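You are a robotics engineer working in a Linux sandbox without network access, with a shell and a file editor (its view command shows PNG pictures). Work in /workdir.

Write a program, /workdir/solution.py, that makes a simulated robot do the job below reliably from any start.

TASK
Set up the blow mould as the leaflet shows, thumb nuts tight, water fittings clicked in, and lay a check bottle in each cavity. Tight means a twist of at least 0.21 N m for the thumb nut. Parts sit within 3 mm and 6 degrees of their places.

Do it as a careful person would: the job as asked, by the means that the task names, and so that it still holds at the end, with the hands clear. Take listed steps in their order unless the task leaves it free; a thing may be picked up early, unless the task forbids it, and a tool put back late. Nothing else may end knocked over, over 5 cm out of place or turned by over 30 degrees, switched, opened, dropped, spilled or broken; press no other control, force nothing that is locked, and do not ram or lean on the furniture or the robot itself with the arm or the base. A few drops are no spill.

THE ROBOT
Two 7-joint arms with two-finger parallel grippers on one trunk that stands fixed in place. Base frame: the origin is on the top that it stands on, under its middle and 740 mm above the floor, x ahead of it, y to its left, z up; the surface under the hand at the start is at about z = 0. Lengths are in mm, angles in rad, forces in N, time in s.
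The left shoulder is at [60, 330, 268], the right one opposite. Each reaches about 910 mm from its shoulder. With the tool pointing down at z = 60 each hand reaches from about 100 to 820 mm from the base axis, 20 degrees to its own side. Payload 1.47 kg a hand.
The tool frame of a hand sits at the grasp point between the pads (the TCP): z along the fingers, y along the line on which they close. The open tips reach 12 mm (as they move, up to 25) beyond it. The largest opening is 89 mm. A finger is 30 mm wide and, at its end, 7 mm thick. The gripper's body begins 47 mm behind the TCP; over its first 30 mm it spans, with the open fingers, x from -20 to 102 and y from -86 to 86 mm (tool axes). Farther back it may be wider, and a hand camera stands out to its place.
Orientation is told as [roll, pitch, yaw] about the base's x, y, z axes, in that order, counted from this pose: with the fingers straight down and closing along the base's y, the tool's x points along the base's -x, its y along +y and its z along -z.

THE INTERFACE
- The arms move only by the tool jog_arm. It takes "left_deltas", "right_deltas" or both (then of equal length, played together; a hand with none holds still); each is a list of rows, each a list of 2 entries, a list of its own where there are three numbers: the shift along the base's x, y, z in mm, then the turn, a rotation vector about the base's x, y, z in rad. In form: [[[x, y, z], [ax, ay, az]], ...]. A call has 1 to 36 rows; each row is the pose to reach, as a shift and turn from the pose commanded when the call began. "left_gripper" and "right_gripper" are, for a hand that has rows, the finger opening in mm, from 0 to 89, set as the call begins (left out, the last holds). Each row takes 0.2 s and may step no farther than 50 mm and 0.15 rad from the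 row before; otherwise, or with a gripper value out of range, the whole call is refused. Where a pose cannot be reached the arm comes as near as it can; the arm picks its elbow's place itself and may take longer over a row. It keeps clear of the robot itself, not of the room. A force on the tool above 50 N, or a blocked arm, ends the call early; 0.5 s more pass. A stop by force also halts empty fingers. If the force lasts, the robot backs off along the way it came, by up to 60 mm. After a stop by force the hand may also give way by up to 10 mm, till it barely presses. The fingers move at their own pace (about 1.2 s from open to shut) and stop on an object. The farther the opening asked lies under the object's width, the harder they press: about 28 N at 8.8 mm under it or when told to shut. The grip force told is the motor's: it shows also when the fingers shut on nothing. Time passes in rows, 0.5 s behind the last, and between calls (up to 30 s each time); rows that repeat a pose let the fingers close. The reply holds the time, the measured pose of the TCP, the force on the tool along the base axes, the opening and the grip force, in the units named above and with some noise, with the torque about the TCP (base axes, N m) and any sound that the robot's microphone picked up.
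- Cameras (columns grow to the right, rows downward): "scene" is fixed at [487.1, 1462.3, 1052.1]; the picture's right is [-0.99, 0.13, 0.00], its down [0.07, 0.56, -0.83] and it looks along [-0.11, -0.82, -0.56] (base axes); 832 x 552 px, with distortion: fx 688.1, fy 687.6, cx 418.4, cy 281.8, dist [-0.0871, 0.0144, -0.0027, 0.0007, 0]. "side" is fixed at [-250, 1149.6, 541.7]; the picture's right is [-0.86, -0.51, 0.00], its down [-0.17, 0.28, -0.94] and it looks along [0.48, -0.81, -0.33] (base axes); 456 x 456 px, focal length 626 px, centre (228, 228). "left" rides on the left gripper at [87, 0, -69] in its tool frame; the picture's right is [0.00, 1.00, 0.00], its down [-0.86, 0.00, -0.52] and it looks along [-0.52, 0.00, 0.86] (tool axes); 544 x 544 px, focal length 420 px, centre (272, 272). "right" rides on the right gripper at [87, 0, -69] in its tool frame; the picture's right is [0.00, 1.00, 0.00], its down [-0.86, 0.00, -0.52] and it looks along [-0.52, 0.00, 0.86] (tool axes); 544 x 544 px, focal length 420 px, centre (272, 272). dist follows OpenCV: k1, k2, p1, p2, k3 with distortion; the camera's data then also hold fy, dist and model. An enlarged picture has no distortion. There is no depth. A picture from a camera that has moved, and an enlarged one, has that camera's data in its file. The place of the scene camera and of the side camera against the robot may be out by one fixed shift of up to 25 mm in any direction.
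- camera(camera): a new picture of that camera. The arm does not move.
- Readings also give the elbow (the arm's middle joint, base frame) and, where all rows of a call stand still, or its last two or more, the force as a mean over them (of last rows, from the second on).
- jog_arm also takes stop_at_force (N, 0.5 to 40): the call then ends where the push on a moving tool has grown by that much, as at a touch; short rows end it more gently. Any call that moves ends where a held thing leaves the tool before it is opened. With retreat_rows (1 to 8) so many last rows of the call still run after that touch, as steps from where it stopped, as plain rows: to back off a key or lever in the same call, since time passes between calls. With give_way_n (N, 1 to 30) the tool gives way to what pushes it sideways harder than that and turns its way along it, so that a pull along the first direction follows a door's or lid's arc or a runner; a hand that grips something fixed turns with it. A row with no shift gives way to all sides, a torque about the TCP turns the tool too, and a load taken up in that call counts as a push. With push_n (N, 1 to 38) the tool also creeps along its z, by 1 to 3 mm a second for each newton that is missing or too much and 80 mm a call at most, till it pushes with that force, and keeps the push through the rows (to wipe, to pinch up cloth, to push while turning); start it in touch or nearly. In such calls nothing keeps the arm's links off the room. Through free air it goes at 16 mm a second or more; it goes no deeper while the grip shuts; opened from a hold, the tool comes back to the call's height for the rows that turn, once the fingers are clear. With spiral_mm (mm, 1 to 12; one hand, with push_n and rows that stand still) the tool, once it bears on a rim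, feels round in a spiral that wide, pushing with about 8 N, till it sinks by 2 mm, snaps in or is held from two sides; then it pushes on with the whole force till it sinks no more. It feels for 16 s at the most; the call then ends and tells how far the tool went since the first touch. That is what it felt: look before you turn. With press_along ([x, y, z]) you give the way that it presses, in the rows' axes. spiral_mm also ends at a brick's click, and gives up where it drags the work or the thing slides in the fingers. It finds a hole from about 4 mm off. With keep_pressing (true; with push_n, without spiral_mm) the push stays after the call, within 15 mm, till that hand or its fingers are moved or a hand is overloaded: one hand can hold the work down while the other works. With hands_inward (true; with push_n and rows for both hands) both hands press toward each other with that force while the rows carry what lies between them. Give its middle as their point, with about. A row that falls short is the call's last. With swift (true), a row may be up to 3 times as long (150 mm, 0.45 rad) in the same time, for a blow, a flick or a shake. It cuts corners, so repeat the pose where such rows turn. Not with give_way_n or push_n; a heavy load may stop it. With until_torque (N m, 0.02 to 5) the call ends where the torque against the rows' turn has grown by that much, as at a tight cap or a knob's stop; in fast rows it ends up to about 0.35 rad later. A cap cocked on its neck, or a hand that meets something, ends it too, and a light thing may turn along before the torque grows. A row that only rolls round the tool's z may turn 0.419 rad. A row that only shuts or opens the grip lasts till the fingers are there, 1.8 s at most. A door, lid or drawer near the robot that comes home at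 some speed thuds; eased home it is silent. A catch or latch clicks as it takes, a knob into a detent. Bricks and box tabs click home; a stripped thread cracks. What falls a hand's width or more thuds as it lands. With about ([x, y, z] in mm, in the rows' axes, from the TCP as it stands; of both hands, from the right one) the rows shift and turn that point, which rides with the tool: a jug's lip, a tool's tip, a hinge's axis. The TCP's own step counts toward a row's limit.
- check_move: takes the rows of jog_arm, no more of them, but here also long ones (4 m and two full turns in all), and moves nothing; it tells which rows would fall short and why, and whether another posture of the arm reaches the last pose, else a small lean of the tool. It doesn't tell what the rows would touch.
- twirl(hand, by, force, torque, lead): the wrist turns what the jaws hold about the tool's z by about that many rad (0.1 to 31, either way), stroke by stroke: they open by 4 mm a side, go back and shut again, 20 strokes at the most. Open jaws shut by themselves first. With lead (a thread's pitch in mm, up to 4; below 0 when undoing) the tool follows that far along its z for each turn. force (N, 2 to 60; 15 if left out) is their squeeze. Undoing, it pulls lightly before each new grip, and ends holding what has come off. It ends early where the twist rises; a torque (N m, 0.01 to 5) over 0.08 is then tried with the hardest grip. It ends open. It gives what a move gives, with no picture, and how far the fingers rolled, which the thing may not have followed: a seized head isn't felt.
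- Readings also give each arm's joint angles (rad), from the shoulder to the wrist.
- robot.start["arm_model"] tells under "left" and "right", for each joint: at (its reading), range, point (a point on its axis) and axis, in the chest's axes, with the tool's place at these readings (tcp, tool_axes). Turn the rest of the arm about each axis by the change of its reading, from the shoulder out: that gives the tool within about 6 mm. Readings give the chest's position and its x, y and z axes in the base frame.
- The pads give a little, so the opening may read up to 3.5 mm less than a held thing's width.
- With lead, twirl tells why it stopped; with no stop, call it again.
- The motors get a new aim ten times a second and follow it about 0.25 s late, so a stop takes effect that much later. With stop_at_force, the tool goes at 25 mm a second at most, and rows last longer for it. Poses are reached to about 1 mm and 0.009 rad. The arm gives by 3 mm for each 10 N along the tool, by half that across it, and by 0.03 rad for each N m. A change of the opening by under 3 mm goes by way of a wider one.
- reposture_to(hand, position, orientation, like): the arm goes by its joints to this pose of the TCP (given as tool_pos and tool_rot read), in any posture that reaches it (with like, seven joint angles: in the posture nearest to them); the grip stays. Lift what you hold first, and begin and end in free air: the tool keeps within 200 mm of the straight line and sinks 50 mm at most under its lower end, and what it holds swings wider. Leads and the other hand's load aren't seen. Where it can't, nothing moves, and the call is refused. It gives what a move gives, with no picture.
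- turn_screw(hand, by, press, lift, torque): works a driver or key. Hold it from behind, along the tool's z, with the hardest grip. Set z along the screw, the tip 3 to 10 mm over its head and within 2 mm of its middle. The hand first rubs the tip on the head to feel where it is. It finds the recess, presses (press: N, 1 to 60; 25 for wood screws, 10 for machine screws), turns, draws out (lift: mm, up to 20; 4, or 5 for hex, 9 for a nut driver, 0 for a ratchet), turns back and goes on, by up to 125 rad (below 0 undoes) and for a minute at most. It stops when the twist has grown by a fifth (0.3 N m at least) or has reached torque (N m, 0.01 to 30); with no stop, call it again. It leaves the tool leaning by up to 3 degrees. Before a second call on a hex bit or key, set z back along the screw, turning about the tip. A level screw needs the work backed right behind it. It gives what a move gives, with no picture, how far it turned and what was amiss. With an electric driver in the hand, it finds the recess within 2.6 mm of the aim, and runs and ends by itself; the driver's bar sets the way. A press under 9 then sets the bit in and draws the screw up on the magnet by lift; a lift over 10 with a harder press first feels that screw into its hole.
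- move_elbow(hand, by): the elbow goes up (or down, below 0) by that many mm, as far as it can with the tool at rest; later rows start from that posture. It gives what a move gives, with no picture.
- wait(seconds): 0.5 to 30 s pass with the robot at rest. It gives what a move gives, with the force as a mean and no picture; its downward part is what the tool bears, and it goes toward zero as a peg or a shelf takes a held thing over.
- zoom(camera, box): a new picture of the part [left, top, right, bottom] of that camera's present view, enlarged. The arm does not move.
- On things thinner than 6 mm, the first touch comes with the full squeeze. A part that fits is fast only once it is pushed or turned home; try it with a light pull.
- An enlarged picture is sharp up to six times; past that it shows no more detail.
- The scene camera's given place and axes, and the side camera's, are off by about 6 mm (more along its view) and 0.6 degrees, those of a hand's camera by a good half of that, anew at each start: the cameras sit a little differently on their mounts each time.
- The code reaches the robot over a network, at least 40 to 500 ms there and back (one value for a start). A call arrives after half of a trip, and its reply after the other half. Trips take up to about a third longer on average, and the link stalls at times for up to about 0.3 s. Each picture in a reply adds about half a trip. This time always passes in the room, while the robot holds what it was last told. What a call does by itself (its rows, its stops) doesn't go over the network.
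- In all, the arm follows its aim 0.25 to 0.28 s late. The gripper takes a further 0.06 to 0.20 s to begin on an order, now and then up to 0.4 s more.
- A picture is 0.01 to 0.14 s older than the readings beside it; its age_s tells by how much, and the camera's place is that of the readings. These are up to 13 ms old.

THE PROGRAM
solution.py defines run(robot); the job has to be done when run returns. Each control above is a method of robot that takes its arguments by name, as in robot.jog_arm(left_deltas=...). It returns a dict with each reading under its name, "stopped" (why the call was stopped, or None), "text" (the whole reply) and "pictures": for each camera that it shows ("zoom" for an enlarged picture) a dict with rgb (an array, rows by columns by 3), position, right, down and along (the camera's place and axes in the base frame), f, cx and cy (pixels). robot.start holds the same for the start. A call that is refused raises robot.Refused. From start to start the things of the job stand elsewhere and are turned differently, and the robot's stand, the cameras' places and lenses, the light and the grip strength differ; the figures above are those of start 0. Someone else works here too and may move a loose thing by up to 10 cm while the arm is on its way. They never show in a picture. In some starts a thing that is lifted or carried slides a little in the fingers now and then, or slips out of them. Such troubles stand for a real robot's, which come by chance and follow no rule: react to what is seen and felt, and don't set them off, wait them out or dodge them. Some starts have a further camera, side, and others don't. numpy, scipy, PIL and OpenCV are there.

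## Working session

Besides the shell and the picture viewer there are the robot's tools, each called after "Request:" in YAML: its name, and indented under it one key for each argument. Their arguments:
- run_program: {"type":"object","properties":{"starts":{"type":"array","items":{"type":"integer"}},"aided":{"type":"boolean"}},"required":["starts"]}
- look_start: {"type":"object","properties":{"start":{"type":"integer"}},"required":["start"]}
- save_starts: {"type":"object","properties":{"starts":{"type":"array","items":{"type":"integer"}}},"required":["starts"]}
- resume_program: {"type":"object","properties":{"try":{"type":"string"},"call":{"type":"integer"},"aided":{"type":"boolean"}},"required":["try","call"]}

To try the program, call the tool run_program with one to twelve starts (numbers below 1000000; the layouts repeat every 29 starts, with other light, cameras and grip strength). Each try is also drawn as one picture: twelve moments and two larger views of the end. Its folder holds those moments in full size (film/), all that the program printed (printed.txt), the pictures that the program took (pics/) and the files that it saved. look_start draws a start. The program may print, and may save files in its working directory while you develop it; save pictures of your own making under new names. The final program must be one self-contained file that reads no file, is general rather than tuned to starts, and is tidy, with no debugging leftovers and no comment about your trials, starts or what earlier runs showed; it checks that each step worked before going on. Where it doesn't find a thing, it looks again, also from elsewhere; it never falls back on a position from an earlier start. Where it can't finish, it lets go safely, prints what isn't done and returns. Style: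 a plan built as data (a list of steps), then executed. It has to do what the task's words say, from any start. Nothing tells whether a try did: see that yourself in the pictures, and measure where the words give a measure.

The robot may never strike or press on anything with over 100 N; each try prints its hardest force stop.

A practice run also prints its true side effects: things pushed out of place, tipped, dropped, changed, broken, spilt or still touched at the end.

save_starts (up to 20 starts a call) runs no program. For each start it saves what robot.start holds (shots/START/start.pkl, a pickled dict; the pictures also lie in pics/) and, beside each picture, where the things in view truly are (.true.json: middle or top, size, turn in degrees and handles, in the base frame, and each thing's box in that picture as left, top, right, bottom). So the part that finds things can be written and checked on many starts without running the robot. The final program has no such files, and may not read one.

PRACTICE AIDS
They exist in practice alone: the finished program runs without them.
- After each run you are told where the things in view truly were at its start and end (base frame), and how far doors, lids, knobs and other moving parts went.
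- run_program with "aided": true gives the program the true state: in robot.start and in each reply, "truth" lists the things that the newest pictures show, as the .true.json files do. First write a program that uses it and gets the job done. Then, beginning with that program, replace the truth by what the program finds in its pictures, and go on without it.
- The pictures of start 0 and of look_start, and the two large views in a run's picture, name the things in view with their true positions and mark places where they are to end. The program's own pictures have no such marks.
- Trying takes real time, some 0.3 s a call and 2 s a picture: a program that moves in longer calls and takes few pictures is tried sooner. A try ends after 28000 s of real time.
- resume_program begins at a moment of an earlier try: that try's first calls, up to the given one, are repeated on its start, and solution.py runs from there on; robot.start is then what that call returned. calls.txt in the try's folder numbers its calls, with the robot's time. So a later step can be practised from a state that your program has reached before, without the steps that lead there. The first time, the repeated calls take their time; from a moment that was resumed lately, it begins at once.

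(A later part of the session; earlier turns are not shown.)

```bash
cd /workdir; cat dev/src/40_arm.py dev/src/50_rig.py
```

```text
# ---------------------------------------------------------------- the arms' build

HAND_DOWN = np.diag([-1.0, 1.0, -1.0])
CAMERA = frame((86.7, 0, -69.3), np.array([[0, 1, 0], [-0.8559, 0, -0.5172], [-0.5172, 0, 0.8559]]).T)
FOCAL, PIXELS = 420.0, 544
PAD_HALF_WIDTH, PAD_LENGTH, WIDEST = 15.5, 38.0, 89.0
SWIVELS = np.array([0, 0.5, -0.5, 1.0, -1.0, 1.5, -1.5])

# The links of the right arm with all joints at zero: joint, radius, and a path from the base's axis.
LINKS = ((1, 50, [(0, 0, 268), (0, 95, 268), (0, 85, 330), (0, 0, 430)]),
         (2, 47, [(0, 0, 460), (52, 0, 561)]),
         (3, 45, [(52, -75, 561), (-25, 0, 680)]),
         (4, 45, [(-25, 0, 720), (-25, -45, 830), (-25, -55, 903), (-25, 25, 903)]),
         (5, 40, [(-25, 0, 903), (-101, 0, 895), (-101, 0, 985)]))


def tip(gap):
    """How far the finger tips reach beyond the TCP."""
    return np.sqrt(55 ** 2 - (gap / 2 - 9) ** 2) - 30


@functools.cache
def fingers(gap):
    y, z = gap / 2, tip(gap)
    return Kind("fingers", Shape([box for s in SIDES for box in (
        Box((-PAD_HALF_WIDTH, PAD_HALF_WIDTH), (s * y, s * (y + 7)), (z - 40, z)),
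        Box((-8, 8), (s * y, s * (y + 12.5)), (z - 40, z - 8)),
        Box((-13, 13), (s * (y + 1), s * (y + 17)), (z - 54, z - 38)),
        Box((-13, 13), (s * (y + 17), s * (y + 30)), (z - 75, z - 48)),
        Box((-13, 13), (s * (y + 30), s * max(y + 43, 52)), (z - 85, z - 58)))], pitch=3.0))


PALM = Shape([Box((-20, 32), (-52, 52), (-100, -46)), Box((-35, 38), (-52, 52), (-155, -100)),
              Box((76, 112), (-13, 13), (-98, -65)), Box((38, 90), (-10, 10), (-128, -92)),
              Box((-56, -32), (-15, 15), (-118, -82))], pitch=8.0)
PALM_BALLS = np.array([(5, -25, -75, 31), (5, 25, -75, 31), (0, -20, -125, 39), (0, 20, -125, 39),
                       (94, 0, -82, 23), (60, 0, -108, 15), (-42, 0, -100, 20), (0, 0, -15, 22)], float)
COLUMNS = np.array([(60.0, 330.0, 0.0), (60.0, -330.0, 0.0)])
COLUMN_BALLS = np.array([(16, 0, 64, 60), (-27, 0, 69, 61), (10, 0, 119, 53), (3, 0, 148, 62), (6, 0, 193, 55),
                         (0, 0, 245, 56)])


def column_clearance(tools, gap):
    """How much nearer the robot would let a hand come to an arm's column, for a stack of poses."""
    y, z = gap / 2, tip(gap)
    half = np.array([(0, y - 2, z - 17, 31), (0, y + 32, z - 74, 21), (0, 58, -45, 19), (6, 20, -68, 45),
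                     (-21, 0, -107, 45), (107, 12, -82, 12), (-54, 15, -83, 12), (0, 0, -200, 40)])
    hand = np.vstack([half, half * (1, -1, 1, 1)])
    apart = apply(tools, hand[:, :3])[:, :, None, None] - (COLUMNS[:, None] + COLUMN_BALLS[:, :3])
    return (norm(apart, axis=-1) - hand[:, 3, None, None] - COLUMN_BALLS[:, 3]).min((1, 2, 3))


def off_columns(tools, reach):
    """A level direction away from the arms' columns that fades out at reach mm from them."""
    away = (tools[..., None, :3, 3] - COLUMNS) * (1, 1, 0)
    return (unit(away) * np.clip((reach - norm(away, axis=-1, keepdims=True)) / 80, 0, 1)).sum(-2)


def joint_line(a, b, pitch):
    """Evenly spaced postures from one to another, no more than pitch apart."""
    return np.linspace(a, b, 2 + int(abs(np.subtract(a, b) / pitch).max()))


class Arm:
    """Kinematics for stacks of joint angles."""

    def __init__(self, start, hand):
        model = start["arm_model"][hand]
        chest = np.array(start["chest position"])
        self.limits, self.points, self.axes = np.array(model["range"]), model["point"] + chest, unit(model["axis"])
        self.tool = frame(model["tcp"] + chest, turn(rotvec(np.transpose(model["tool_axes"]))))
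        links, self.tool = self.links(-np.array(model["at"]))
        self.points, self.axes = self.joints(links)
        self.base = self.points[0] * (1, 1, 0)
        self.mirror = np.where(np.arange(7) % 2, 1, np.sign(self.axes[0, 2]))
        balls = [(joint, radius, a + t * (np.subtract(b, a))) for joint, radius, path in LINKS
                 for a, b in zip(path, path[1:]) for t in steps(0, 1, 45 / norm(np.subtract(b, a)))]
        self.ball_joints = np.array([b[0] for b in balls] + [6] * len(PALM_BALLS))
        self.ball_radii = np.array([b[1] for b in balls] + list(PALM_BALLS[:, 3]))
        self.ball_points = np.vstack([self.base + np.array([b[2] for b in balls]) * (1, self.mirror[0], 1),
                                      apply(self.tool, PALM_BALLS[:, :3])])
        apart = self.ball_joints - self.ball_joints[:, None]
        self.ball_pairs = np.nonzero((apart >= 3) | ((apart == 2) & (self.ball_joints[:, None] == 4)))

    def links(self, q):
        """How each link is moved from where it is with all joints at zero, and the tool's pose."""
        moves = np.zeros((*q.shape, 4, 4))
        spins = turn((q[..., None] * self.axes).reshape(-1, 3)).reshape(*q.shape, 3, 3)
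        moves[..., :3, :3], moves[..., 3, 3] = spins, 1
        moves[..., :3, 3] = self.points - (spins @ self.points[..., None])[..., 0]
        for i in range(1, 7):
            moves[..., i, :, :] = moves[..., i - 1, :, :] @ moves[..., i, :, :]
        return moves, moves[..., 6, :, :] @ self.tool

    def joints(self, links):
        spins = links[..., :3, :3]
        return (spins @ self.points[..., None])[..., 0] + links[..., :3, 3], (spins @ self.axes[..., None])[..., 0]

    def pose(self, q):
        return self.links(q)[1]

    def balls(self, q):
        """The centres of the balls that stand for the arm and the hand."""
        links = self.links(q)[0][..., self.ball_joints, :, :]
        return (links[..., :3, :3] @ self.ball_points[..., None])[..., 0] + links[..., :3, 3]

    def own_clearance(self, balls):
        a, b = self.ball_pairs
        return (norm(balls[..., a, :] - balls[..., b, :], axis=-1) - self.ball_radii[a] - self.ball_radii[b]).min(-1)

    def solve(self, poses, q):
        """Joint angles for the poses, found from q with its third angle kept, and which of them are usable."""
        q, free = q.copy(), [0, 1, 3, 4, 5, 6]
        active = np.arange(len(q))
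        for _ in range(30):
            links, tools = self.links(q[active])
            miss = np.hstack([(poses[active, :3, 3] - tools[:, :3, 3]) / 300,
                              rotvec(poses[active, :3, :3] @ tools[:, :3, :3].transpose(0, 2, 1))])
            points, axes = self.joints(links)
            rows = np.concatenate([np.cross(axes, tools[:, None, :3, 3] - points) / 300, axes], -1)[:, free]
            step = np.linalg.solve(rows @ rows.transpose(0, 2, 1) + 1e-3 * np.eye(6), rows @ miss[..., None])[..., 0]
            q[active[:, None], free] += step / np.maximum(1, abs(step).max(1, keepdims=True) / 0.5)
            active = active[norm(miss, axis=1) > 2e-3]
            if not len(active):
                break
        q[:, [0, 4, 6]] = (q[:, [0, 4, 6]] + np.pi) % (2 * np.pi) - np.pi
        usable = ((q > self.limits[:, 0] + 0.06) & (q < self.limits[:, 1] - 0.06)).all(1) & (q[:, 3] > 0.6)
        usable[active] = False
        return q, usable

    def seeds(self, poses, swivel):
        """Joint angles from which to solve: elbow up, the arm turned toward the wrist."""
        wrist = poses[:, :3, 3] - 247 * poses[:, :3, 2] - self.base
        azimuth = np.arctan2(wrist[:, 1], wrist[:, 0])
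        q = np.tile([0, -0.1, swivel, 1.9, 0, 1.3, 0], (len(poses), 1))
        q[:, 0] = azimuth - swivel
        left = rotvec(self.pose(q * self.mirror)[:, :3, :3].transpose(0, 2, 1) @ poses[:, :3, :3])
        q[:, 6] = left[:, 2]
        return q * self.mirror
# ---------------------------------------------------------------- the room and the robot in it

WALL = 770.0
CRUISE = 75.0       # on its way the hand stays above this height, and so above any loose part


def way_out(tools):
    """The direction, in the plane of the pads, that leads up and away from the arms' columns."""
    way, closing = Z + off_columns(tools, 170), tools[..., :3, 1]
    return unit(way - (way * closing).sum(-1, keepdims=True) * closing)


class Room:
    """The bench and the things on it, as far as they are known."""

    def __init__(self, arms):
        self.things = [Thing(ARM_COLUMN, frame(arm.base)) for arm in arms] + [Thing(POLE, frame())]

    def all_of(self, *kinds):
        return [thing for thing in self.things if thing.kind in kinds]

    def besides(self, *some):
        return [thing for thing in self.things if thing not in some]

    def distance(self, points, ignore=(), reach=20.0, bench=True):
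        """How far each point is from the nearest thing, up to reach."""
        flat = points.reshape(-1, 3)
        x, y, z = columns = flat.T.copy()
        d = np.minimum(np.minimum(z if bench else reach, WALL - x), reach)
        least, most = columns.min(1, initial=np.inf), columns.max(1, initial=-np.inf)
        for thing in self.besides(*ignore):
            corners, margin = apply(thing.pose, thing.shape.corners), reach + thing.kind.berth
            low, high = corners.min(0) - margin, corners.max(0) + margin
            if (least < high).all() and (most > low).all():
                near = np.flatnonzero((z < high[2]) & (y > low[1]) & (y < high[1]) & (x > low[0]) & (x < high[0]))
                to_thing = thing.shape.bulk_distance(apply(inv(thing.pose), flat[near]))
                d[near] = np.minimum(d[near], to_thing - thing.kind.berth)
        return d.reshape(points.shape[:-1])

    def lift_to_stand(self, thing):
        """How far a level thing must be raised to stand on what is under it; 0 if nothing is near."""
        skin = apply(thing.pose, thing.shape.skin)
        foot, lifts = skin[skin[:, 2] < skin[:, 2].min() + 0.3], steps(-3, 3, 0.1)
        foot = 0.8 * foot + 0.2 * foot.mean(0)
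        ignore = [thing, *(other for other in self.things if other.kind.berth)]
        sunk = self.distance(foot + lifts[:, None, None] * Z, ignore).min(1) < -0.05
        return lifts[sunk.argmin()] if sunk[0] and not sunk[-1] else 0.0

    def touch(self, thing):
        """The gap between a thing and the rest, below zero where they overlap."""
        skin = apply(thing.pose, thing.shape.skin)
        near = [other for other in self.besides(thing)
                if norm(other.middle - thing.middle) < other.shape.radius + thing.shape.radius + 10]
        return min([skin[:, 2].min()] + [o.shape.distance(apply(inv(o.pose), skin)).min() for o in near])


class Rig:
    """The robot. One hand works at a time while the other is parked."""

    def __init__(self, robot):
        self.robot, self.reading = robot, robot.start
        self.arms = {hand: Arm(robot.start, hand) for hand in HANDS}
        self.aims = {hand: self.tool(hand) for hand in HANDS}
        self.cameras = {hand: Camera(robot.start["pictures"][hand], self.tool(hand)) for hand in HANDS}
        self.room = Room(self.arms.values())
        self.parking = {hand: self.arms[hand].mirror * (-0.7 * side, -0.2, 2.1 * side, 1.4, 0, 1.6, 0)
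                        for hand, side in zip(HANDS, SIDES)}
        self.parked, self.hand = set(), HANDS[0]
        self.held, self.grasp, self.held_gap, self.has_snapped = None, None, 0.0, False

    # ---- readings

    def tool(self, hand=None):
        hand = hand or self.hand
        axes = Rotation.from_euler("xyz", self.reading[f"{hand}_tool_rot"]).as_matrix() @ HAND_DOWN
        return frame(self.reading[f"{hand}_tool_pos"], axes)

    def joints(self, hand=None):
        return np.array(self.reading[f"{hand or self.hand}_joint angles"])

    @property
    def gap(self):
        return self.reading[f"{self.hand}_finger_gap"]

    @property
    def is_gripping(self):
        return self.gap > 3 and self.reading[f"{self.hand}_finger_force"] > 8

    @property
    def aim(self):
        return self.aims[self.hand]

    # ---- single calls

    def command(self, name, aim, **arguments):
        """Make a call that should leave the working hand at aim."""
        try:
            self.reading = getattr(self.robot, name)(**arguments)
        except self.robot.Refused as refusal:
            raise Refusal(f"{name} was refused: {refusal}") from refusal
        fell_short = self.reading["stopped"] or "out of reach" in self.reading["text"]
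        self.aims[self.hand] = self.tool() if fell_short or aim is None else aim
        self.has_snapped |= "snap" in self.reading["text"]
        if self.held:
            self.held.pose = self.tool() @ inv(self.grasp)
            if self.gap < self.held_gap - 4:
                thing, self.held = self.held, None
                raise Trouble(f"the {thing.kind.name} slipped out of the fingers")
        return self.reading

    def rows(self, poses):
        return {f"{self.hand}_deltas": [[(pose - self.aim)[:3, 3].tolist(),
                                         rotvec(pose[:3, :3] @ self.aim[:3, :3].T).tolist()] for pose in poses]}

    def line_to(self, pose, pace):
        shift, spin = (pose - self.aim)[:3, 3], rotvec(pose[:3, :3] @ self.aim[:3, :3].T)
        count = int(np.clip(np.ceil(max(norm(shift) / pace, norm(spin) / 0.12)), 1, 36))
        return [between(self.aim, pose, k / count) for k in range(1, count + 1)]

    def jog(self, poses, **options):
        return self.command("jog_arm", poses[-1], **self.rows(poses), **options)

    def glide(self, pose, pace=25.0, **options):
        """Move in a straight line by pace mm a row. Tells whether the move ran to its end."""
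        start, way = self.aim, (pose - self.aim)[:3, 3]
        reply = self.jog(self.line_to(pose, pace), **options)
        if "on the row's line" in reply["text"]:
            self.aims[self.hand] = between(start, pose, (self.tool() - start)[:3, 3] @ way / (way @ way + 1e-9))
        return not reply["stopped"] and "out of reach" not in reply["text"]

    def can_glide(self, pose):
        return "fall short" not in self.robot.check_move(**self.rows(self.line_to(pose, 25)))["text"]

    def lean(self, shift):
        """Shift the aim a little, and give the force on the tool once it stands."""
        return np.array(self.jog([shifted(self.aim, shift)] * 4)[f"{self.hand}_mean force"])

    def roll(self, by, about):
        """Turn the hand, clockwise from above, about the vertical through a point."""
        self.jog([turned(self.aim, -Z * t, about) for t in np.sign(by) * steps(0, abs(by), 0.14)])

    def roll_room(self):
        """How far the wrist can turn clockwise."""
        arm = self.arms[self.hand]
        return arm.limits[6, 1] - self.joints()[6] * (arm.axes[6] @ arm.tool[:3, 2])

    def feel_round(self, width):
        """Search in a spiral for the way down, and leave the tool bearing no load."""
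        reply = self.command("jog_arm", None, **self.rows([self.aim] * 2), push_n=9, spiral_mm=width,
                             press_along=[0, 0, -1])
        for _ in range(0 if reply["stopped"] else 10):
            if self.lean(Z)[2] < 1:
                break
        self.aims[self.hand] = self.tool()

    def jaws(self, gap):
        self.jog([self.aim], **{f"{self.hand}_gripper": float(np.clip(gap, 0, WIDEST))})

    def take(self, thing, grip):
        """Note that the jaws have shut on a thing, and so have centred and squared it."""
        slide = (inv(thing.pose @ grip) @ self.tool())[:3, 3] * (1, 0, 1)
        self.held, self.grasp, self.held_gap, self.has_snapped = thing, grip @ frame(slide), self.gap, False

    def view(self, point=None, half=None):
        """A picture from the working hand, enlarged to half mm around a point if one is given."""
        camera = self.cameras[self.hand]
        if point is None:
            picture = self.robot.camera(camera=self.hand)["pictures"][self.hand]
        else:
            p = apply(inv(self.tool() @ CAMERA @ camera.correction), point)
            size = int(np.clip(2 * FOCAL * half / p[2], PIXELS / 6, PIXELS))
            corner = np.clip(PIXELS / 2 + FOCAL * p[:2] / p[2] - size / 2, 0, PIXELS - size).astype(int)
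            picture = self.robot.zoom(camera=self.hand, box=[*corner.tolist(), *(corner + size).tolist()])
            picture = picture["pictures"]["zoom"]
        balls = [ball for hand, arm in self.arms.items()
                 for ball, joint in zip(zip(arm.balls(self.joints(hand)), arm.ball_radii), arm.ball_joints)
                 if joint < 4 or hand != self.hand]
        return View(picture, camera, fingers(round(self.gap)), balls)

    # ---- short moves

    def approach(self, pose, way, last, force=4.0):
        """Come to a pose against a direction, carefully over the last mm. Tells whether nothing was in the way."""
        if not self.glide(shifted(pose, way * last), 5, stop_at_force=force):
            return False
        offset = self.trim()
        return self.glide(shifted(pose, offset), 2.5, stop_at_force=force) or norm((self.tool() - pose)[:3, 3]) < 2.5

    def trim(self):
        """Aim off by part of the error with which the tool stands. Gives that offset."""
        offset = 0.6 * (self.aim - self.tool())[:3, 3]
        if norm(offset) < 0.3:
            return 0 * offset
        self.glide(shifted(self.aim, offset))
        return offset

    def rise(self):
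        """Draw the hand, with what it holds, up to where it can travel."""
        for _ in range(4):
            lowest, way = apply(self.tool(), self.load())[:, 2].min(), way_out(self.aim)
            if lowest > CRUISE - 3:
                return
            if not self.glide(shifted(self.aim, way * (CRUISE - lowest) / way[2]), 5, stop_at_force=15):
                break
        raise Trouble("the hand does not come up freely")

    def is_caught(self):
        """Whether the held thing withstands a light pull."""
        self.glide(self.tool())
        caught = any(self.lean(0.9 * Z)[2] < -4.2 for _ in range(7))
        self.glide(self.tool())
        return caught

    # ---- clearances

    def arm_clearance(self, hand, q):
        """The room that the links have, for a stack of postures, with the other arm parked."""
        arm, other = self.arms[hand], HANDS[hand == "left"]
        balls, outer = arm.balls(q), (arm.ball_joints >= 3) & (arm.ball_joints <= 5)
        to_room = self.room.distance(balls[:, outer], reach=75) - arm.ball_radii[outer]
        parked = self.arms[other].balls(self.parking[other])
        to_other = norm(balls[:, :, None] - parked, axis=-1) - arm.ball_radii[:, None] - arm.ball_radii
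        return np.minimum.reduce([arm.own_clearance(balls), to_room.min(1) - 5, to_other.min((1, 2)) - 15])

    def hand_clearance(self, poses, gap, ignore=(), reach=20.0):
        """The room that the hand has, for a stack of poses."""
        to_fingers = self.room.distance(apply(poses, fingers(round(gap)).shape.skin), ignore, reach)
        to_palm = self.room.distance(apply(poses, PALM.skin), ignore, reach + 3) - 3
        return np.minimum.reduce([to_fingers.min(1), to_palm.min(1), column_clearance(poses, gap)])

    def postures(self, hand, *stations):
        """For each run through the stations (stacks of poses): the posture at the first, and a cost of the run."""
        arm, count = self.arms[hand], len(stations[0])
        best, costs = np.zeros((count, 7)), np.full(count, np.inf)
        for swivel in SWIVELS:
            wanted = np.flatnonzero(costs > abs(swivel))
            q, first = arm.seeds(stations[0][wanted], swivel), None
            cost = np.full(len(wanted), abs(swivel))
            for poses in stations:
                last, (q, usable) = q, arm.solve(poses[wanted], q)
                usable &= first is None or abs(q - last).max(1) < 1.0
                room = np.full(len(q), -np.inf)
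                room[usable] = self.arm_clearance(hand, q[usable])
                to_stop = np.minimum(q - arm.limits[:, 0], arm.limits[:, 1] - q).min(1)
                cost += np.where(room < 2, np.inf, np.maximum(0, 1 - room / 25))
                cost += 2 * np.maximum(0, 0.3 - to_stop) + np.maximum(0, 1.0 - q[:, 3])
                first = q if first is None else first
            better = cost < costs[wanted]
            best[wanted[better]], costs[wanted[better]] = first[better], cost[better]
        return best, costs

    # ---- travelling

    def load(self):
        """Points of the working hand and of what it holds, in the tool's frame."""
        points = [fingers(round(self.gap)).shape.skin[::3], PALM.skin]
        if self.held:
            points.append(apply(inv(self.grasp), self.held.shape.skin))
        return np.vstack(points)

    def leeway(self, q):
        tools = self.arms[self.hand].pose(q)
        points = apply(tools, self.load())
        return np.minimum.reduce([self.room.distance(points, [self.held], 25).min(1),
                                  points[..., 2].min(1) - CRUISE + 15,
                                  column_clearance(tools, self.gap) - 4, self.arm_clearance(self.hand, q) + 5])

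    def escapes(self, q):
        """A posture, and others like it with the tool drawn up, or up and out."""
        arm = self.arms[self.hand]
        tool = arm.pose(q)
        shifts = [lift * way for lift in (25, 60, 110, 180, 260) for way in (Z, Z + X, Z + off_columns(tool, 260))]
        raised, usable = arm.solve(np.array([shifted(tool, shift) for shift in shifts]), np.tile(q, (len(shifts), 1)))
        return list(dict.fromkeys(map(tuple, [q, *raised[usable & (abs(raised - q) < 1.5).all(1)]])))

    def route(self, goal, barred):
        """Postures from here to the goal, by as short a way as will do, between which the joints may move evenly.

        No leg of it is like a barred one.
        """
        @functools.cache
        def leeway(a, b):
            return self.leeway(joint_line(a, b, 0.06)).min()

        outs, ins = self.escapes(self.joints()), self.escapes(goal)
        middle = (self.joints() + goal) / 2
        detours = [(), *([(middle[0], -0.2, middle[2], elbow, 0, elbow - 0.2, middle[6])] for elbow in (1.7, 2.2))]
        ways = [list(dict.fromkeys([outs[0], a, *detour, b, ins[0]])) for a in outs for b in ins for detour in detours]
        ways.sort(key=lambda way: (0.2 + norm(np.diff(way, axis=0), axis=1)).sum())
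        at_ends = self.leeway(np.array([outs[0], ins[0]])).min()
        for needed, way in itertools.product((15, 7), ways):
            legs = list(zip(way, way[1:]))
            if all(leeway(a, b) > min(needed, at_ends - 2) for a, b in legs[-1:] + legs):
                stops = np.array([way[0], *(q for a, b in legs for q in joint_line(a, b, [1.1] * 6 + [7])[1:])])
                if not any(abs(stops[i:i + 2] - leg).max() < 0.25 for leg in barred for i in range(len(stops) - 1)):
                    return stops[1:]
        raise Trouble("the arm finds no clear way")

    def reach(self, poses, costs, hands=HANDS):
        """Bring a hand to the best of some poses that it can get to."""
        options = []
        for hand in hands:
            postures, strain = self.postures(hand, poses)
            total = costs + 0.5 * strain + 0.08 * abs(postures - self.joints(hand)).max(1) + 0.5 * (hand != self.hand)
            options += [(total[i], hand, postures[i], poses[i]) for i in np.flatnonzero(np.isfinite(total))]
        for _, hand, posture, pose in sorted(options, key=lambda option: option[0])[:6]:
            with contextlib.suppress(Trouble):
                return self.travel(hand, posture, pose)
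        raise Trouble("no hand gets there")

    def travel(self, hand, goal, pose, widest=WIDEST):
        """Bring a hand to a posture, with its tool at a pose and its jaws no wider than given. The other is parked."""
        other = HANDS[hand == "left"]
        if other not in self.parked:
            self.hand = other
            self.go_to(self.parking[other], self.arms[other].pose(self.parking[other]))
            self.parked.add(other)
        self.hand = hand
        self.parked.discard(hand)
        if self.gap > widest + 2:
            self.jaws(widest)
        self.go_to(goal, pose)

    def go_to(self, goal, pose):
        """Follow a route to a posture. Where the robot refuses a leg of it, go on by another."""
        barred = []
        for _ in range(5):
            *stops, last = self.route(goal, barred)
            for q, tool in [*((q, self.arms[self.hand].pose(q)) for q in stops), (last, pose)]:
                try:
                    self.take_posture(q, tool)
                except Refusal:
                    barred.append([self.joints(), q])
                    break
            else:
                return
        raise Trouble("the robot refuses every way there")

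    def take_posture(self, q, pose):
        angles = Rotation.from_matrix(pose[:3, :3] @ HAND_DOWN).as_euler("xyz")
        reply = self.command("reposture_to", pose, hand=self.hand, position=pose[:3, 3].tolist(),
                             orientation=angles.tolist(), like=q.tolist())
        if reply["stopped"]:
            raise Trouble(f"the arm was stopped on its way: {reply['stopped']}")
```

```bash
cd /workdir; cat dev/src/60_look.py dev/src/70_grasp.py
```

```text
# ---------------------------------------------------------------- looking about

def looking_poses(point, distances, leans, yaws):
    """Tool poses whose camera looks at a point, leaning from the vertical by each of the leans."""
    poses = []
    for distance, lean, yaw in itertools.product(distances, leans, yaws):
        camera = frame(axes=turn(Z * yaw) @ turn(Y * (0.545 - lean)) @ HAND_DOWN) @ frame(axes=CAMERA[:3, :3])
        poses.append(shifted(camera, point - distance * camera[:3, 2]) @ inv(CAMERA))
    return np.array(poses)


class Eyes:
    """Finds things with the hand cameras and keeps the room up to date."""

    def __init__(self, rig):
        self.rig, self.room, self.bench, self.mould = rig, rig.room, None, None
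        self.doubts = []
        self.mould_for = {}     # the mould's pose by each arm's own measure

    def go_look(self, poses, costs, hands=HANDS):
        """Bring a hand to the best of some looking poses, and open its fingers out of the picture."""
        rig = self.rig
        clear = (rig.hand_clearance(poses, WIDEST) > 14) & (apply(poses, PALM.skin)[..., 2].min(1) > CRUISE + 60)
        rig.reach(poses, np.where(clear, costs, np.inf), hands)
        if rig.gap < WIDEST - 3:
            rig.jaws(WIDEST)

    def look_at(self, point, half, earlier=(), hands=HANDS, distance=320, lean=0.55, ignore=()):
        """A picture of half mm around a point, from a side that the earlier views did not have."""
        poses = looking_poses(point, [distance], (0.25, 0.545, 0.8), circle(12))
        eyes = (poses @ CAMERA)[:, :3, 3]
        marks = point + np.vstack([8 * sphere(8), ring(0 * Z, 20, 12)[:, :3]])
        marks = marks[self.room.distance(marks, ignore) > 0]
        seen = in_sight(np.tile(marks, (len(eyes), 1)), np.repeat(eyes, len(marks), 0), self.room.besides(*ignore))
        costs = 0.3 * (~seen).reshape(len(eyes), -1).sum(1) + 1.5 * abs(np.arccos(unit(eyes - point)[:, 2]) - lean)
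        for view in earlier:
            costs += 3 * np.maximum(0, 0.8 - np.arccos(np.clip(unit(eyes - point) @ unit(view.eye - point), -1, 1)))
        self.go_look(poses, costs, hands)
        return self.rig.view(point, half)

    def look_down(self, x, y, height=500.0, yaw=0.0):
        """A wide picture of the bench around a spot."""
        leans, yaws = (0, 0.2, 0.4), yaw + np.array([0, 0.3, -0.3, 0.7, -0.7, 1.5, -1.5, np.pi])
        costs = np.add.outer(4 * np.array(leans), 1.5 * abs(yaws - yaw)).ravel()
        self.go_look(looking_poses(np.array([x, y, 0.0]), [height], leans, yaws), costs,
                     [HANDS[y < 0]] if self.mould is None else HANDS)
        return self.rig.view()

    def fit_flat(self, kind, pose, views, span):
        """How well, and at what level pose within span mm of a guess, a large thing suits the views."""
        others = [thing for thing in self.room.things if thing.kind is not kind or kind is BAR]
        near = [shifted(turned(pose, Z * t, pose[:3, 3]), shift) for t in (-0.04, 0, 0.04)
                for shift in grid(*[steps(-span, span, 4)] * 2, [0])]
        pose = scan(kind.shape, pose, np.array(near), views, 2.5, others)
        pose = refine(kind.shape, pose, views, ON_LEVEL, others, (6, 4, 3))
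        return agreement(kind.shape, pose, views, others, 2.5), pose

    def find_flat(self, overview, kind, height, level=0.0):
        """Add the large flat thing whose top, at that height, shows in the overview as a grey oblong."""
        top = kind.shape.solids[0]
        for spot in overview.oblongs(*(top.high - top.low)[:2], height, self.room.all_of(MOULD, TRAY, BAR)):
            fits = [self.fit_flat(kind, spot @ frame(Z * level, turn(Z * yaw)), overview.views, 24)
                    for yaw in ((0,) if kind is BAR else (0, np.pi))]
            score, pose = max(fits, key=lambda fit: fit[0])
            if score > 0.55:
                self.room.things.append(Thing(kind, pose))
                return self.room.things[-1]
        return None

    def calibrate(self, wide_views):
        """Fit the mounts of both cameras, and the mould's pose, to pictures of the mould."""
        spots = ((0, 100, 0.25), (-40, 0, 0.8), (40, -60, 0.545), (0, 0, 0.25), (-30, 60, 0.545), (0, -90, 0.545))
        for hand, side in zip(HANDS[::-1], SIDES[::-1]):
            views, wide = [], [view for view in wide_views if view.camera is self.rig.cameras[hand]]
            for x, y, lean in spots:
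                point = apply(self.mould.pose, (x, side * y, MOULD_TOP + 10))
                views.append(self.look_at(point, 200, views, [hand], distance=260, lean=lean))
                pose = adjust_camera(MOULD.shape, self.mould.pose, views + wide) if len(views) > 2 else None
                if pose is not None and sum(agreement(MOULD.shape, pose, [view]) > 0.5 for view in views) > 2:
                    self.mould_for[hand] = pose
                    break
            else:
                raise Trouble(f"the {hand} camera's pictures of the mould do not agree")
        self.mould.pose = between(*self.mould_for.values())

    def survey(self):
        """Find the mould, calibrate the cameras on it, and find everything else."""
        views = [self.look_down(290, y) for y in (-130, 130)]
        for view in views:
            view.camera.tint = bench_tint([view])
        for more in ((), (-380, 380), (0,)):
            views += [self.look_down(330, y) for y in more]
            self.mould = self.find_flat(Overview(views), MOULD, MOULD_TOP)
            if self.mould:
                break
        else:
            raise Trouble("the mould is not to be seen")
        middle = self.mould.pose[1, 3]
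        views += [self.look_down(310, middle + y) for y in (500, 250, 0, -250, -500)]
        for camera in self.rig.cameras.values():
            camera.tint = bench_tint([view for view in views if view.camera is camera])
        behind = frame(self.mould.pose[:3, 3] + 260 * X, LEAFLET_LEAN)
        leaflet = Thing(LEAFLET, self.fit_flat(LEAFLET, behind, views, 40)[1])
        self.room.things.append(leaflet)
        self.calibrate(views)
        leaflet.pose = self.fit_flat(LEAFLET, leaflet.pose, views, 12)[1]
        self.bench = Overview(views).bench()
        self.gather(views)
        self.search()

    def missing(self):
        return [kind for kind in (*SMALL_KINDS, BAR) if len(self.room.all_of(kind)) < kind.count]

    def search(self, near=None):
        """Look over the bench, first near a point, until no part is missing. In the end the doubtful ones count."""
        ys = self.mould.pose[1, 3] + np.array([500, 250, 0, -250, -500])
        rounds = [[(310, y, 500, 0) for y in ys],
                  [(x, y, 400, yaw) for x, yaw in ((170, 1.5), (470, -1.5)) for y in ys]]
        if near is not None:
            rounds.insert(0, [(np.clip(near[0], 200, 450), near[1] + y, 450, 0) for y in (-70, 70)])
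        for spots in rounds:
            views = []
            for spot in spots if self.missing() else ():
                with contextlib.suppress(Trouble):
                    views.append(self.look_down(*spot))
            if views:
                self.forget_moved(views)
                self.gather(views)
        for thing in sorted(self.doubts, key=lambda doubt: -doubt.merit):
            if thing.kind in self.missing() and self.room.touch(thing) > -3:
                self.room.things.append(thing)
        self.doubts = []

    def forget_moved(self, views):
        """Take those loose things out of the room that the views no longer show in their places."""
        for thing in self.room.all_of(*SMALL_KINDS, BAR, TRAY):
            others, marks = self.room.besides(thing), apply(thing.pose, thing.shape.skin[::5])
            clear = [view for view in views if view.sees(marks, others).mean() > 0.6
                     and not robot_mask(view)[view.silhouette([thing])].any()]
            if clear and not thing.placed and agreement(thing.shape, thing.pose, clear, others, 1.2) < 0.25:
                self.room.things.remove(thing)

    def find_again(self, thing):
        """Look for a thing where it last was, and then farther off."""
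        self.room.things.remove(thing)
        last = thing.middle
        if self.room.touch(thing) > 5:
            last = self.resting_point(last + np.outer(np.arange(0, last[2], 2), -Z))
        found = self.check_lead([thing.kind], last)
        if found:
            found.rechecked = norm(found.middle - thing.middle) < 3
        self.search(last)

    def inspect(self, kinds, point):
        """Look at a point from two or three sides, and tell what is there."""
        radius, views, thing = max(kind.shape.radius for kind in kinds), [], None
        for lean in (0.55, 0.55, 0.25):
            aim = thing.middle if thing else point
            views.append(self.look_at(aim, 28 + radius, views, [self.rig.hand] if views else HANDS, lean=lean))
            if len(views) > 1:
                thing = identify(kinds, point, views, self.room)
                if thing and thing.merit > CERTAIN and thing.is_level:
                    break
        return thing

    def check_lead(self, kinds, point):
        """Add the thing that is at a point to the room, or keep it in mind if it is doubtful."""
        with contextlib.suppress(Trouble):
            thing = self.inspect(kinds, point)
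            if thing and thing.merit > LIKELY:
                self.room.things.append(thing)
                return thing
            self.doubts += [thing] if thing else []
        return None

    def gather_flat(self, views):
        """Find the tray with its bottles, and the bars on their rest."""
        overview = Overview(views)
        tray = not self.room.all_of(TRAY) and self.find_flat(overview, TRAY, 18)
        while BAR in self.missing() and self.find_flat(overview, BAR, 20, level=16):
            bars = [bar for bar in self.room.all_of(BAR) if not bar.placed]
            if len(bars) == BAR.count and not self.room.all_of(BAR_REST):
                rest = frame((bars[0].middle + bars[1].middle) * (0.5, 0.5, 0), bars[0].pose[:3, :3])
                rest = refine(BAR_REST.shape, rest, views, ON_LEVEL, bars, (5, 3, 2))
                self.room.things.append(Thing(BAR_REST, rest))
        for y in (-40, 40):
            if tray and BOTTLE in self.missing():
                self.check_lead([BOTTLE], apply(tray.pose, (73, y, 42)))

    def gather(self, views):
        """Inspect what the views show besides the known things, until no part is missing."""
        self.gather_flat(views)
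        masks = [unexplained(view, self.room, self.bench) for view in views]
        for cue in masks[0]:
            duds = []
            while len(duds) < 5:
                kinds = [kind for kind in self.missing() if cue in (kind.colour.replace("clear", "grey"), "sharp")]
                leads = [(area, self.aim_point(view, pixel)) for view, mask in zip(views, masks)
                         for area, pixel in blobs(view, mask[cue]) if kinds and area > 30]
                leads = [lead for lead in leads if all(norm(lead[1] - dud) > 20 for dud in duds)]
                if not leads:
                    break
                point = max(leads, key=lambda lead: lead[0])[1]
                thing = self.check_lead(kinds, point)
                if thing is None:
                    duds.append(point)
                    continue
                for view, mask in zip(views, masks):
                    covered = view.silhouette([thing], 5)
                    for layer in mask.values():
                        layer &= ~covered

    def resting_point(self, points):
        """The first of some falling points at which a small thing would lie on what is there."""
        below = points - Z * 17
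        return points[np.argmax(self.room.distance(below, self.room.all_of(ARM_COLUMN, POLE, LEAFLET)) < 0)]

    def aim_point(self, view, pixel):
        return self.resting_point(view.on_level(np.tile(pixel, (40, 1)), np.linspace(100, 0, 40)[:, None]))

    # ---- close looks from where the hand is

    def slid(self, thing, views, span):
        """The pose that suits the views best of those to which a thing may have slid by up to span mm."""
        shifts = grid(*[steps(-span, span, 1)] * 2, [0])
        near = shifted(np.tile(thing.pose, (len(shifts), 1, 1)), shifts)
        return scan(thing.shape, thing.pose, near, views, 0.7, self.room.besides(thing))

    def sight(self, thing, span):
        """The thing as one picture shows it within span mm of where it is taken to be, with its merit."""
        view, others = self.rig.view(thing.middle, thing.shape.radius + span + 8), self.room.besides(thing)
        fits = [refine(thing.shape, pose, [view], ON_LEVEL, others, (1.6, 1.0, 0.6, 0.4))
                for pose in (thing.pose, self.slid(thing, [view], span))]
        scores = [agreement(thing.shape, pose, [view], others, 0.5) for pose in fits]
        better = int(scores[1] > scores[0] + 0.03)
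        return Thing(thing.kind, fits[better], (view,), scores[better])

    def measure(self, thing, views=()):
        """Fit a thing, near where it is taken to be, to pictures from two sides. Gives how well they agree."""
        views, others = list(views), self.room.besides(thing)
        while len(views) < 2:
            views.append(self.look_at(thing.middle, thing.shape.radius + 14, views,
                                      [self.rig.hand] if views else HANDS, distance=240, ignore=[thing]))
        guesses = [thing.pose, shifted(thing.pose, 4 * Z), shifted(thing.pose, 9 * Z), self.slid(thing, views, 14)]
        fits = [refine(thing.shape, pose, views, ANYHOW, others) for pose in guesses]
        scores = [agreement(thing.shape, pose, views, others, 0.5) - 0.03 * (i > 0) for i, pose in enumerate(fits)]
        thing.pose = fits[np.argmax(scores)]
        return max(scores)

    def check_grasp(self):
        """Measure how the held thing sits in the fingers.

        A slide along the line of sight hardly shows, so it is believed only on strong evidence.
        """
        rig, thing, shape = self.rig, self.rig.held, self.rig.held.shape
        view, others = rig.view(thing.middle, shape.radius + 14), self.room.besides(thing)
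        gripped, closing = view.tool @ inv(rig.grasp), view.tool[:3, 1]
        middle, pads = apply(gripped, shape.middle), apply(view.tool, Z * (tip(rig.gap) - 6))
        ray = unit(np.cross(closing, np.cross(middle - view.eye, closing)))
        axes = np.column_stack([np.cross(closing, ray), closing, ray])
        slides, guesses = grid(steps(-14, 14, 0.7), [0], (-7, 0, 7)) @ axes.T, [gripped]
        for turns in ([0], steps(-0.3, 0.3, 0.06)):
            near = [shifted(np.tile(turned(gripped, closing * t, pads), (len(slides), 1, 1)), slides) for t in turns]
            scanned = scan(shape, gripped, np.vstack(near), [view], 0.6, others)
            depth = (apply(scanned, shape.middle) - middle) @ ray
            guesses += [shifted(scanned, ray * (along - depth)) for along in steps(-12, 12, 2)]
        freedom = np.kron(np.eye(2), axes) @ np.diag([1.0, 0.5, 0, 0.004, 0.05, 0.004])
        fits = []
        for pose in guesses:
            pose = refine(shape, pose, [view], freedom, others, (1.6, 1.0, 0.6, 0.4, 0.3))
            across, _, along = abs((apply(pose, shape.middle) - middle) @ axes)
            doubt = 0.04 * bool(fits) + 0.005 * across + along * (0.035 if across < 1.5 else 0.01)
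            doubt += 0.5 * norm(rotvec(pose[:3, :3] @ gripped[:3, :3].T))
            fits.append((agreement(shape, pose, [view], others) - doubt, pose))
        score, pose = max(fits, key=lambda fit: fit[0])
        if score < 0.35:
            raise Trouble(f"the {thing.kind.name} does not sit in the fingers as it should")
        rig.grasp = inv(pose) @ view.tool
        thing.pose = rig.tool() @ inv(rig.grasp)

    def mould_error(self, point):
        """The correction that a picture from here gives for places on the mould near a point."""
        view, others = self.rig.view(point, 90), self.room.besides(self.mould)
        known = self.mould_for[self.rig.hand]
        pose = refine(MOULD.shape, known, [view], ON_LEVEL / 8, others, (1.6, 1.0, 0.6, 0.4))
        is_sound = norm(apply(pose @ inv(known), point) - point) < 2.5 and agreement(
            MOULD.shape, pose, [view], others) > 0.4
        return (pose if is_sound else known) @ inv(self.mould.pose)
# ---------------------------------------------------------------- planning how to move a thing

DEPTHS = (4, 5.5, 7, 9, 11, 14, 17, 20, 24, 29)     # how far the finger tips reach onto a thing
OFFSETS = (0, 5, -5, 9, -9, 12, -12)                # how far the pads stand aside
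STEEPEST = 1.62                                     # how far the hand may tilt
LEAST_ROOM = 0.5

Grip = namedtuple("Grip", "cost pose width")                # the tool's pose in the thing's frame
Stop = namedtuple("Stop", "cost place opening posture")     # the thing's pose at one end of a move
Move = namedtuple("Move", "cost hand grip start end")


@functools.cache
def grips(kind, phase):
    """The ways to hold a kind, in steps of the hand's pitch that begin at a share (phase) of one step.

    The cost grows as the hold gets shorter, shallower or more lopsided.
    """
    found = []
    for hold, pitch in itertools.product(kind.holds, (np.arange(24) + phase) * np.pi / 12):
        z = turn(hold.axis * pitch) @ -Z
        axes = np.column_stack([np.cross(hold.axis, z), hold.axis, z])
        patch, middle = hold.patch @ axes, kind.shape.middle @ axes
        for depth, offset in itertools.product(DEPTHS, OFFSETS):
            front = patch[:, 2].min() + depth
            reached = patch[(patch[:, 2] < front - 0.5) & (patch[:, 2] > front - PAD_LENGTH)]
            origin = np.array([reached[:, 0].mean() + offset, 0, front - tip(hold.width)])
            touched = reached[abs(reached[:, 0] - origin[0]) < PAD_HALF_WIDTH - 2]
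            if len(touched) > 5:
                centre = touched.mean(0)
                cost = 3 / norm(touched.std(0)) + 3 / (front - centre[2]) + 0.02 * norm(centre - middle)
                found.append(Grip(cost + 0.04 * abs(offset), frame(axes @ origin, axes), hold.width))
    return found


def fits_in_hand(kind, grip):
    skin = apply(inv(grip.pose), kind.shape.skin)
    return fingers(round(grip.width)).shape.bulk_distance(skin).min() > -0.7 and PALM.bulk_distance(skin).min() > 4


def is_axial(grip):
    return grip.pose[2, 2] < -0.999 and norm(grip.pose[:2, 3]) < 0.1


def hover_over(tools, places, kind):
    """The tool poses, on the way out, at which the hand and what it holds are high enough to travel."""
    hand = np.vstack([fingers(20).shape.corners, PALM.corners])
    lowest = np.minimum(apply(tools, hand)[..., 2].min(-1), apply(places, kind.shape.corners)[..., 2].min(-1))
    way = way_out(tools)
    return shifted(tools, way * (np.maximum(CRUISE - lowest, 25) / way[..., 2])[..., None])


def tilt_cost(tools):
    tilt = np.arccos(np.clip(-tools[..., 2, 2], -1, 1))
    return np.where((tilt < STEEPEST) & (abs(tools[..., 2, 1]) < 0.8), 1.1 * tilt + abs(tools[..., 2, 1]), np.inf)


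def squared(thing):
    """A thing's pose, with a round one turned about its axis so that its y axis is level."""
    if not thing.kind.is_round:
        return thing.pose
    z = thing.pose[:3, 2]
    y = unit(np.cross(z, X) if abs(z[2]) > 0.997 else np.cross(Z, z))
    return frame(thing.pose[:3, 3], np.column_stack([np.cross(y, z), y, z]))


class Planner:
    """Chooses the hand, the grip and the postures with which a thing goes from one place to another."""

    def __init__(self, rig, eyes):
        self.rig, self.room, self.eyes = rig, rig.room, eyes
        self.failed = []        # the hands and tool poses that did not work

    def elbow_room(self, thing, grip, places, spares):
        """For each place: a cost for how tight it is for the hand, and the best opening of the jaws."""
        tools = places @ grip.pose
        costs, openings = tilt_cost(tools), np.zeros(len(tools))
        left = np.flatnonzero(np.isfinite(costs) & (apply(tools, PALM.corners)[..., 2].min(1) > 4))
        shut = self.rig.hand_clearance(tools[left], grip.width, [thing], 7) if len(left) else np.zeros(0)
        left, shut, room = left[shut > LEAST_ROOM], shut[shut > LEAST_ROOM], np.zeros(len(tools))
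        for spare in spares if len(left) else ():
            way = np.array([shifted(tools[left], way_out(tools[left]) * d) for d in (0, 14, 35, 70)])
            clear = self.rig.hand_clearance(way.reshape(-1, 4, 4), grip.width + 2 * spare, [thing], 7)
            clear = np.minimum(clear.reshape(len(way), -1).min(0), np.minimum(shut, spare))
            better = clear > room[left]
            room[left[better]], openings[left[better]] = clear[better], grip.width + 2 * spare
        return np.where(room > LEAST_ROOM, costs + np.maximum(0, 6 - room) ** 2 / 16, np.inf), openings

    def best_stop(self, hand, thing, grip, places, costs, openings):
        usable = np.flatnonzero(np.isfinite(costs))
        tools = places[usable] @ grip.pose
        postures, strain = self.rig.postures(hand, hover_over(tools, places[usable], thing.kind), tools)
        total = costs[usable] + strain + 0.08 * abs(postures - self.rig.joints(hand)).max(1)
        for other_hand, tool in self.failed:
            alike = norm(rotvec(tools[:, :3, :3] @ tool[:3, :3].T), axis=1) < 0.35
            total += (0.5 + 2 * alike) * (other_hand == hand) * (norm(tools[:, :3, 3] - tool[:3, 3], axis=1) < 25)
        i = total.argmin()
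        return Stop(total[i], places[usable[i]], openings[usable[i]], postures[i])

    def roomy_grips(self, thing, starts, ends, axial, phase):
        """The grips, good ones first, for which the hand has room at both ends of a move."""
        choice = [grip for grip in grips(thing.kind, phase) if is_axial(grip) or not axial]
        poses = np.array([grip.pose for grip in choice])[:, None]
        bounds = [grip.cost for grip in choice] + tilt_cost(starts @ poses).min(1) + tilt_cost(ends @ poses).min(1)
        for grip in (choice[i] for i in bounds.argsort() if np.isfinite(bounds[i])):
            at_start = self.elbow_room(thing, grip, starts, (7, 4.5, 3))
            if np.isfinite(at_start[0].min()) and fits_in_hand(thing.kind, grip):
                at_end = self.elbow_room(thing, grip, ends, (5, 3))
                if np.isfinite(at_end[0].min()):
                    yield grip.cost + at_start[0].min() + at_end[0].min(), grip, at_start, at_end

    def direct(self, thing, ends, axial=False, phase=0.0):
        """The best move that takes a thing to one of some poses, if there is one."""
        starts, moves = squared(thing) @ np.array(thing.kind.likes), []
        options = self.roomy_grips(thing, starts, ends, axial, phase)
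        for round_ in range(8):
            batch = sorted(itertools.islice(options, 24), key=lambda option: option[0])
            for cost, grip, at_start, at_end in batch:
                if moves and cost > min(moves)[0] - 0.5:
                    break
                for hand in HANDS:
                    start = self.best_stop(hand, thing, grip, starts, *at_start)
                    end = np.isfinite(start.cost) and self.best_stop(hand, thing, grip, ends, *at_end)
                    if end and np.isfinite(end.cost):
                        total = grip.cost + start.cost + end.cost + 0.3 * (hand != self.rig.hand)
                        moves.append(Move(total + 1e-9 * len(moves), hand, grip, start, end))
            if not batch or (moves and min(moves).cost < 5 + round_):
                break
        return min(moves, default=None)

    def free_spots(self, thing):
        """A few spots on the bench that have much room around them and suit both arms."""
        low, high = self.eyes.bench
        spots = grid(steps(140, 520, 20), steps(low[1] + 120, high[1] - 120, 20), [10])
        room = self.room.distance(spots, [thing], thing.shape.radius + 90, bench=False) - thing.shape.radius
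        reaches = np.array([norm(spots - arm.base, axis=1) for arm in self.rig.arms.values()])
        merits = room - 0.15 * abs(reaches.min(0) - 390) - 0.1 * np.maximum(0, reaches.max(0) - 680)
        merits -= 0.04 * norm(spots - thing.middle, axis=1) + 1000 * (room < 12)
        for _ in range(3):
            best = spots[merits.argmax()]
            merits[norm(spots - best, axis=1) < 150] = -np.inf
            yield best * (1, 1, 0)

    def resting_places(self, thing):
        """For each way to rest that is no worse than the present one, and each free spot: the poses there."""
        kind = thing.kind
        tilt = angle(thing.pose[:3, :3] @ kind.rests[0], Z)
        ledges = apply(self.eyes.mould.pose, grid([75, -55], [125, -125], [MOULD_TOP]))
        for up in kind.rests:
            gain, is_usual = tilt - angle(up, kind.rests[0]), up is kind.rests[0]
            rolls = kind.likes[::12] if kind.is_round and abs(up[2]) < 1 else kind.likes[:1]
            poses = np.array([frame(axes=turn(Z * yaw) @ turn(swing(up, Z))) @ roll
                              for yaw in circle(12) + np.pi / 12 for roll in rolls])
            centred = -apply(poses, kind.shape.middle[None])[:, 0] * (1, 1, 0)
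            poses = shifted(poses, centred - np.outer(apply(poses, kind.shape.corners)[..., 2].min(1), Z))
            if is_usual or gain > -0.4:
                yield from (shifted(poses, spot) for spot in self.free_spots(thing))
            if not is_usual and gain > 1:     # the mould's edge leaves room for a hand that lies level
                yield from (shifted(poses, spot) for spot in ledges)

    def by_way_of_bench(self, thing):
        """A move that sets a thing down where and how it is easier to take."""
        for phase, places in itertools.product((0.0, 0.5, 0.25, 0.75), self.resting_places(thing)):
            move = self.direct(thing, places, phase=phase)
            if move:
                return move
        raise Trouble(f"no hand gets hold of the {thing.kind.name}")
```

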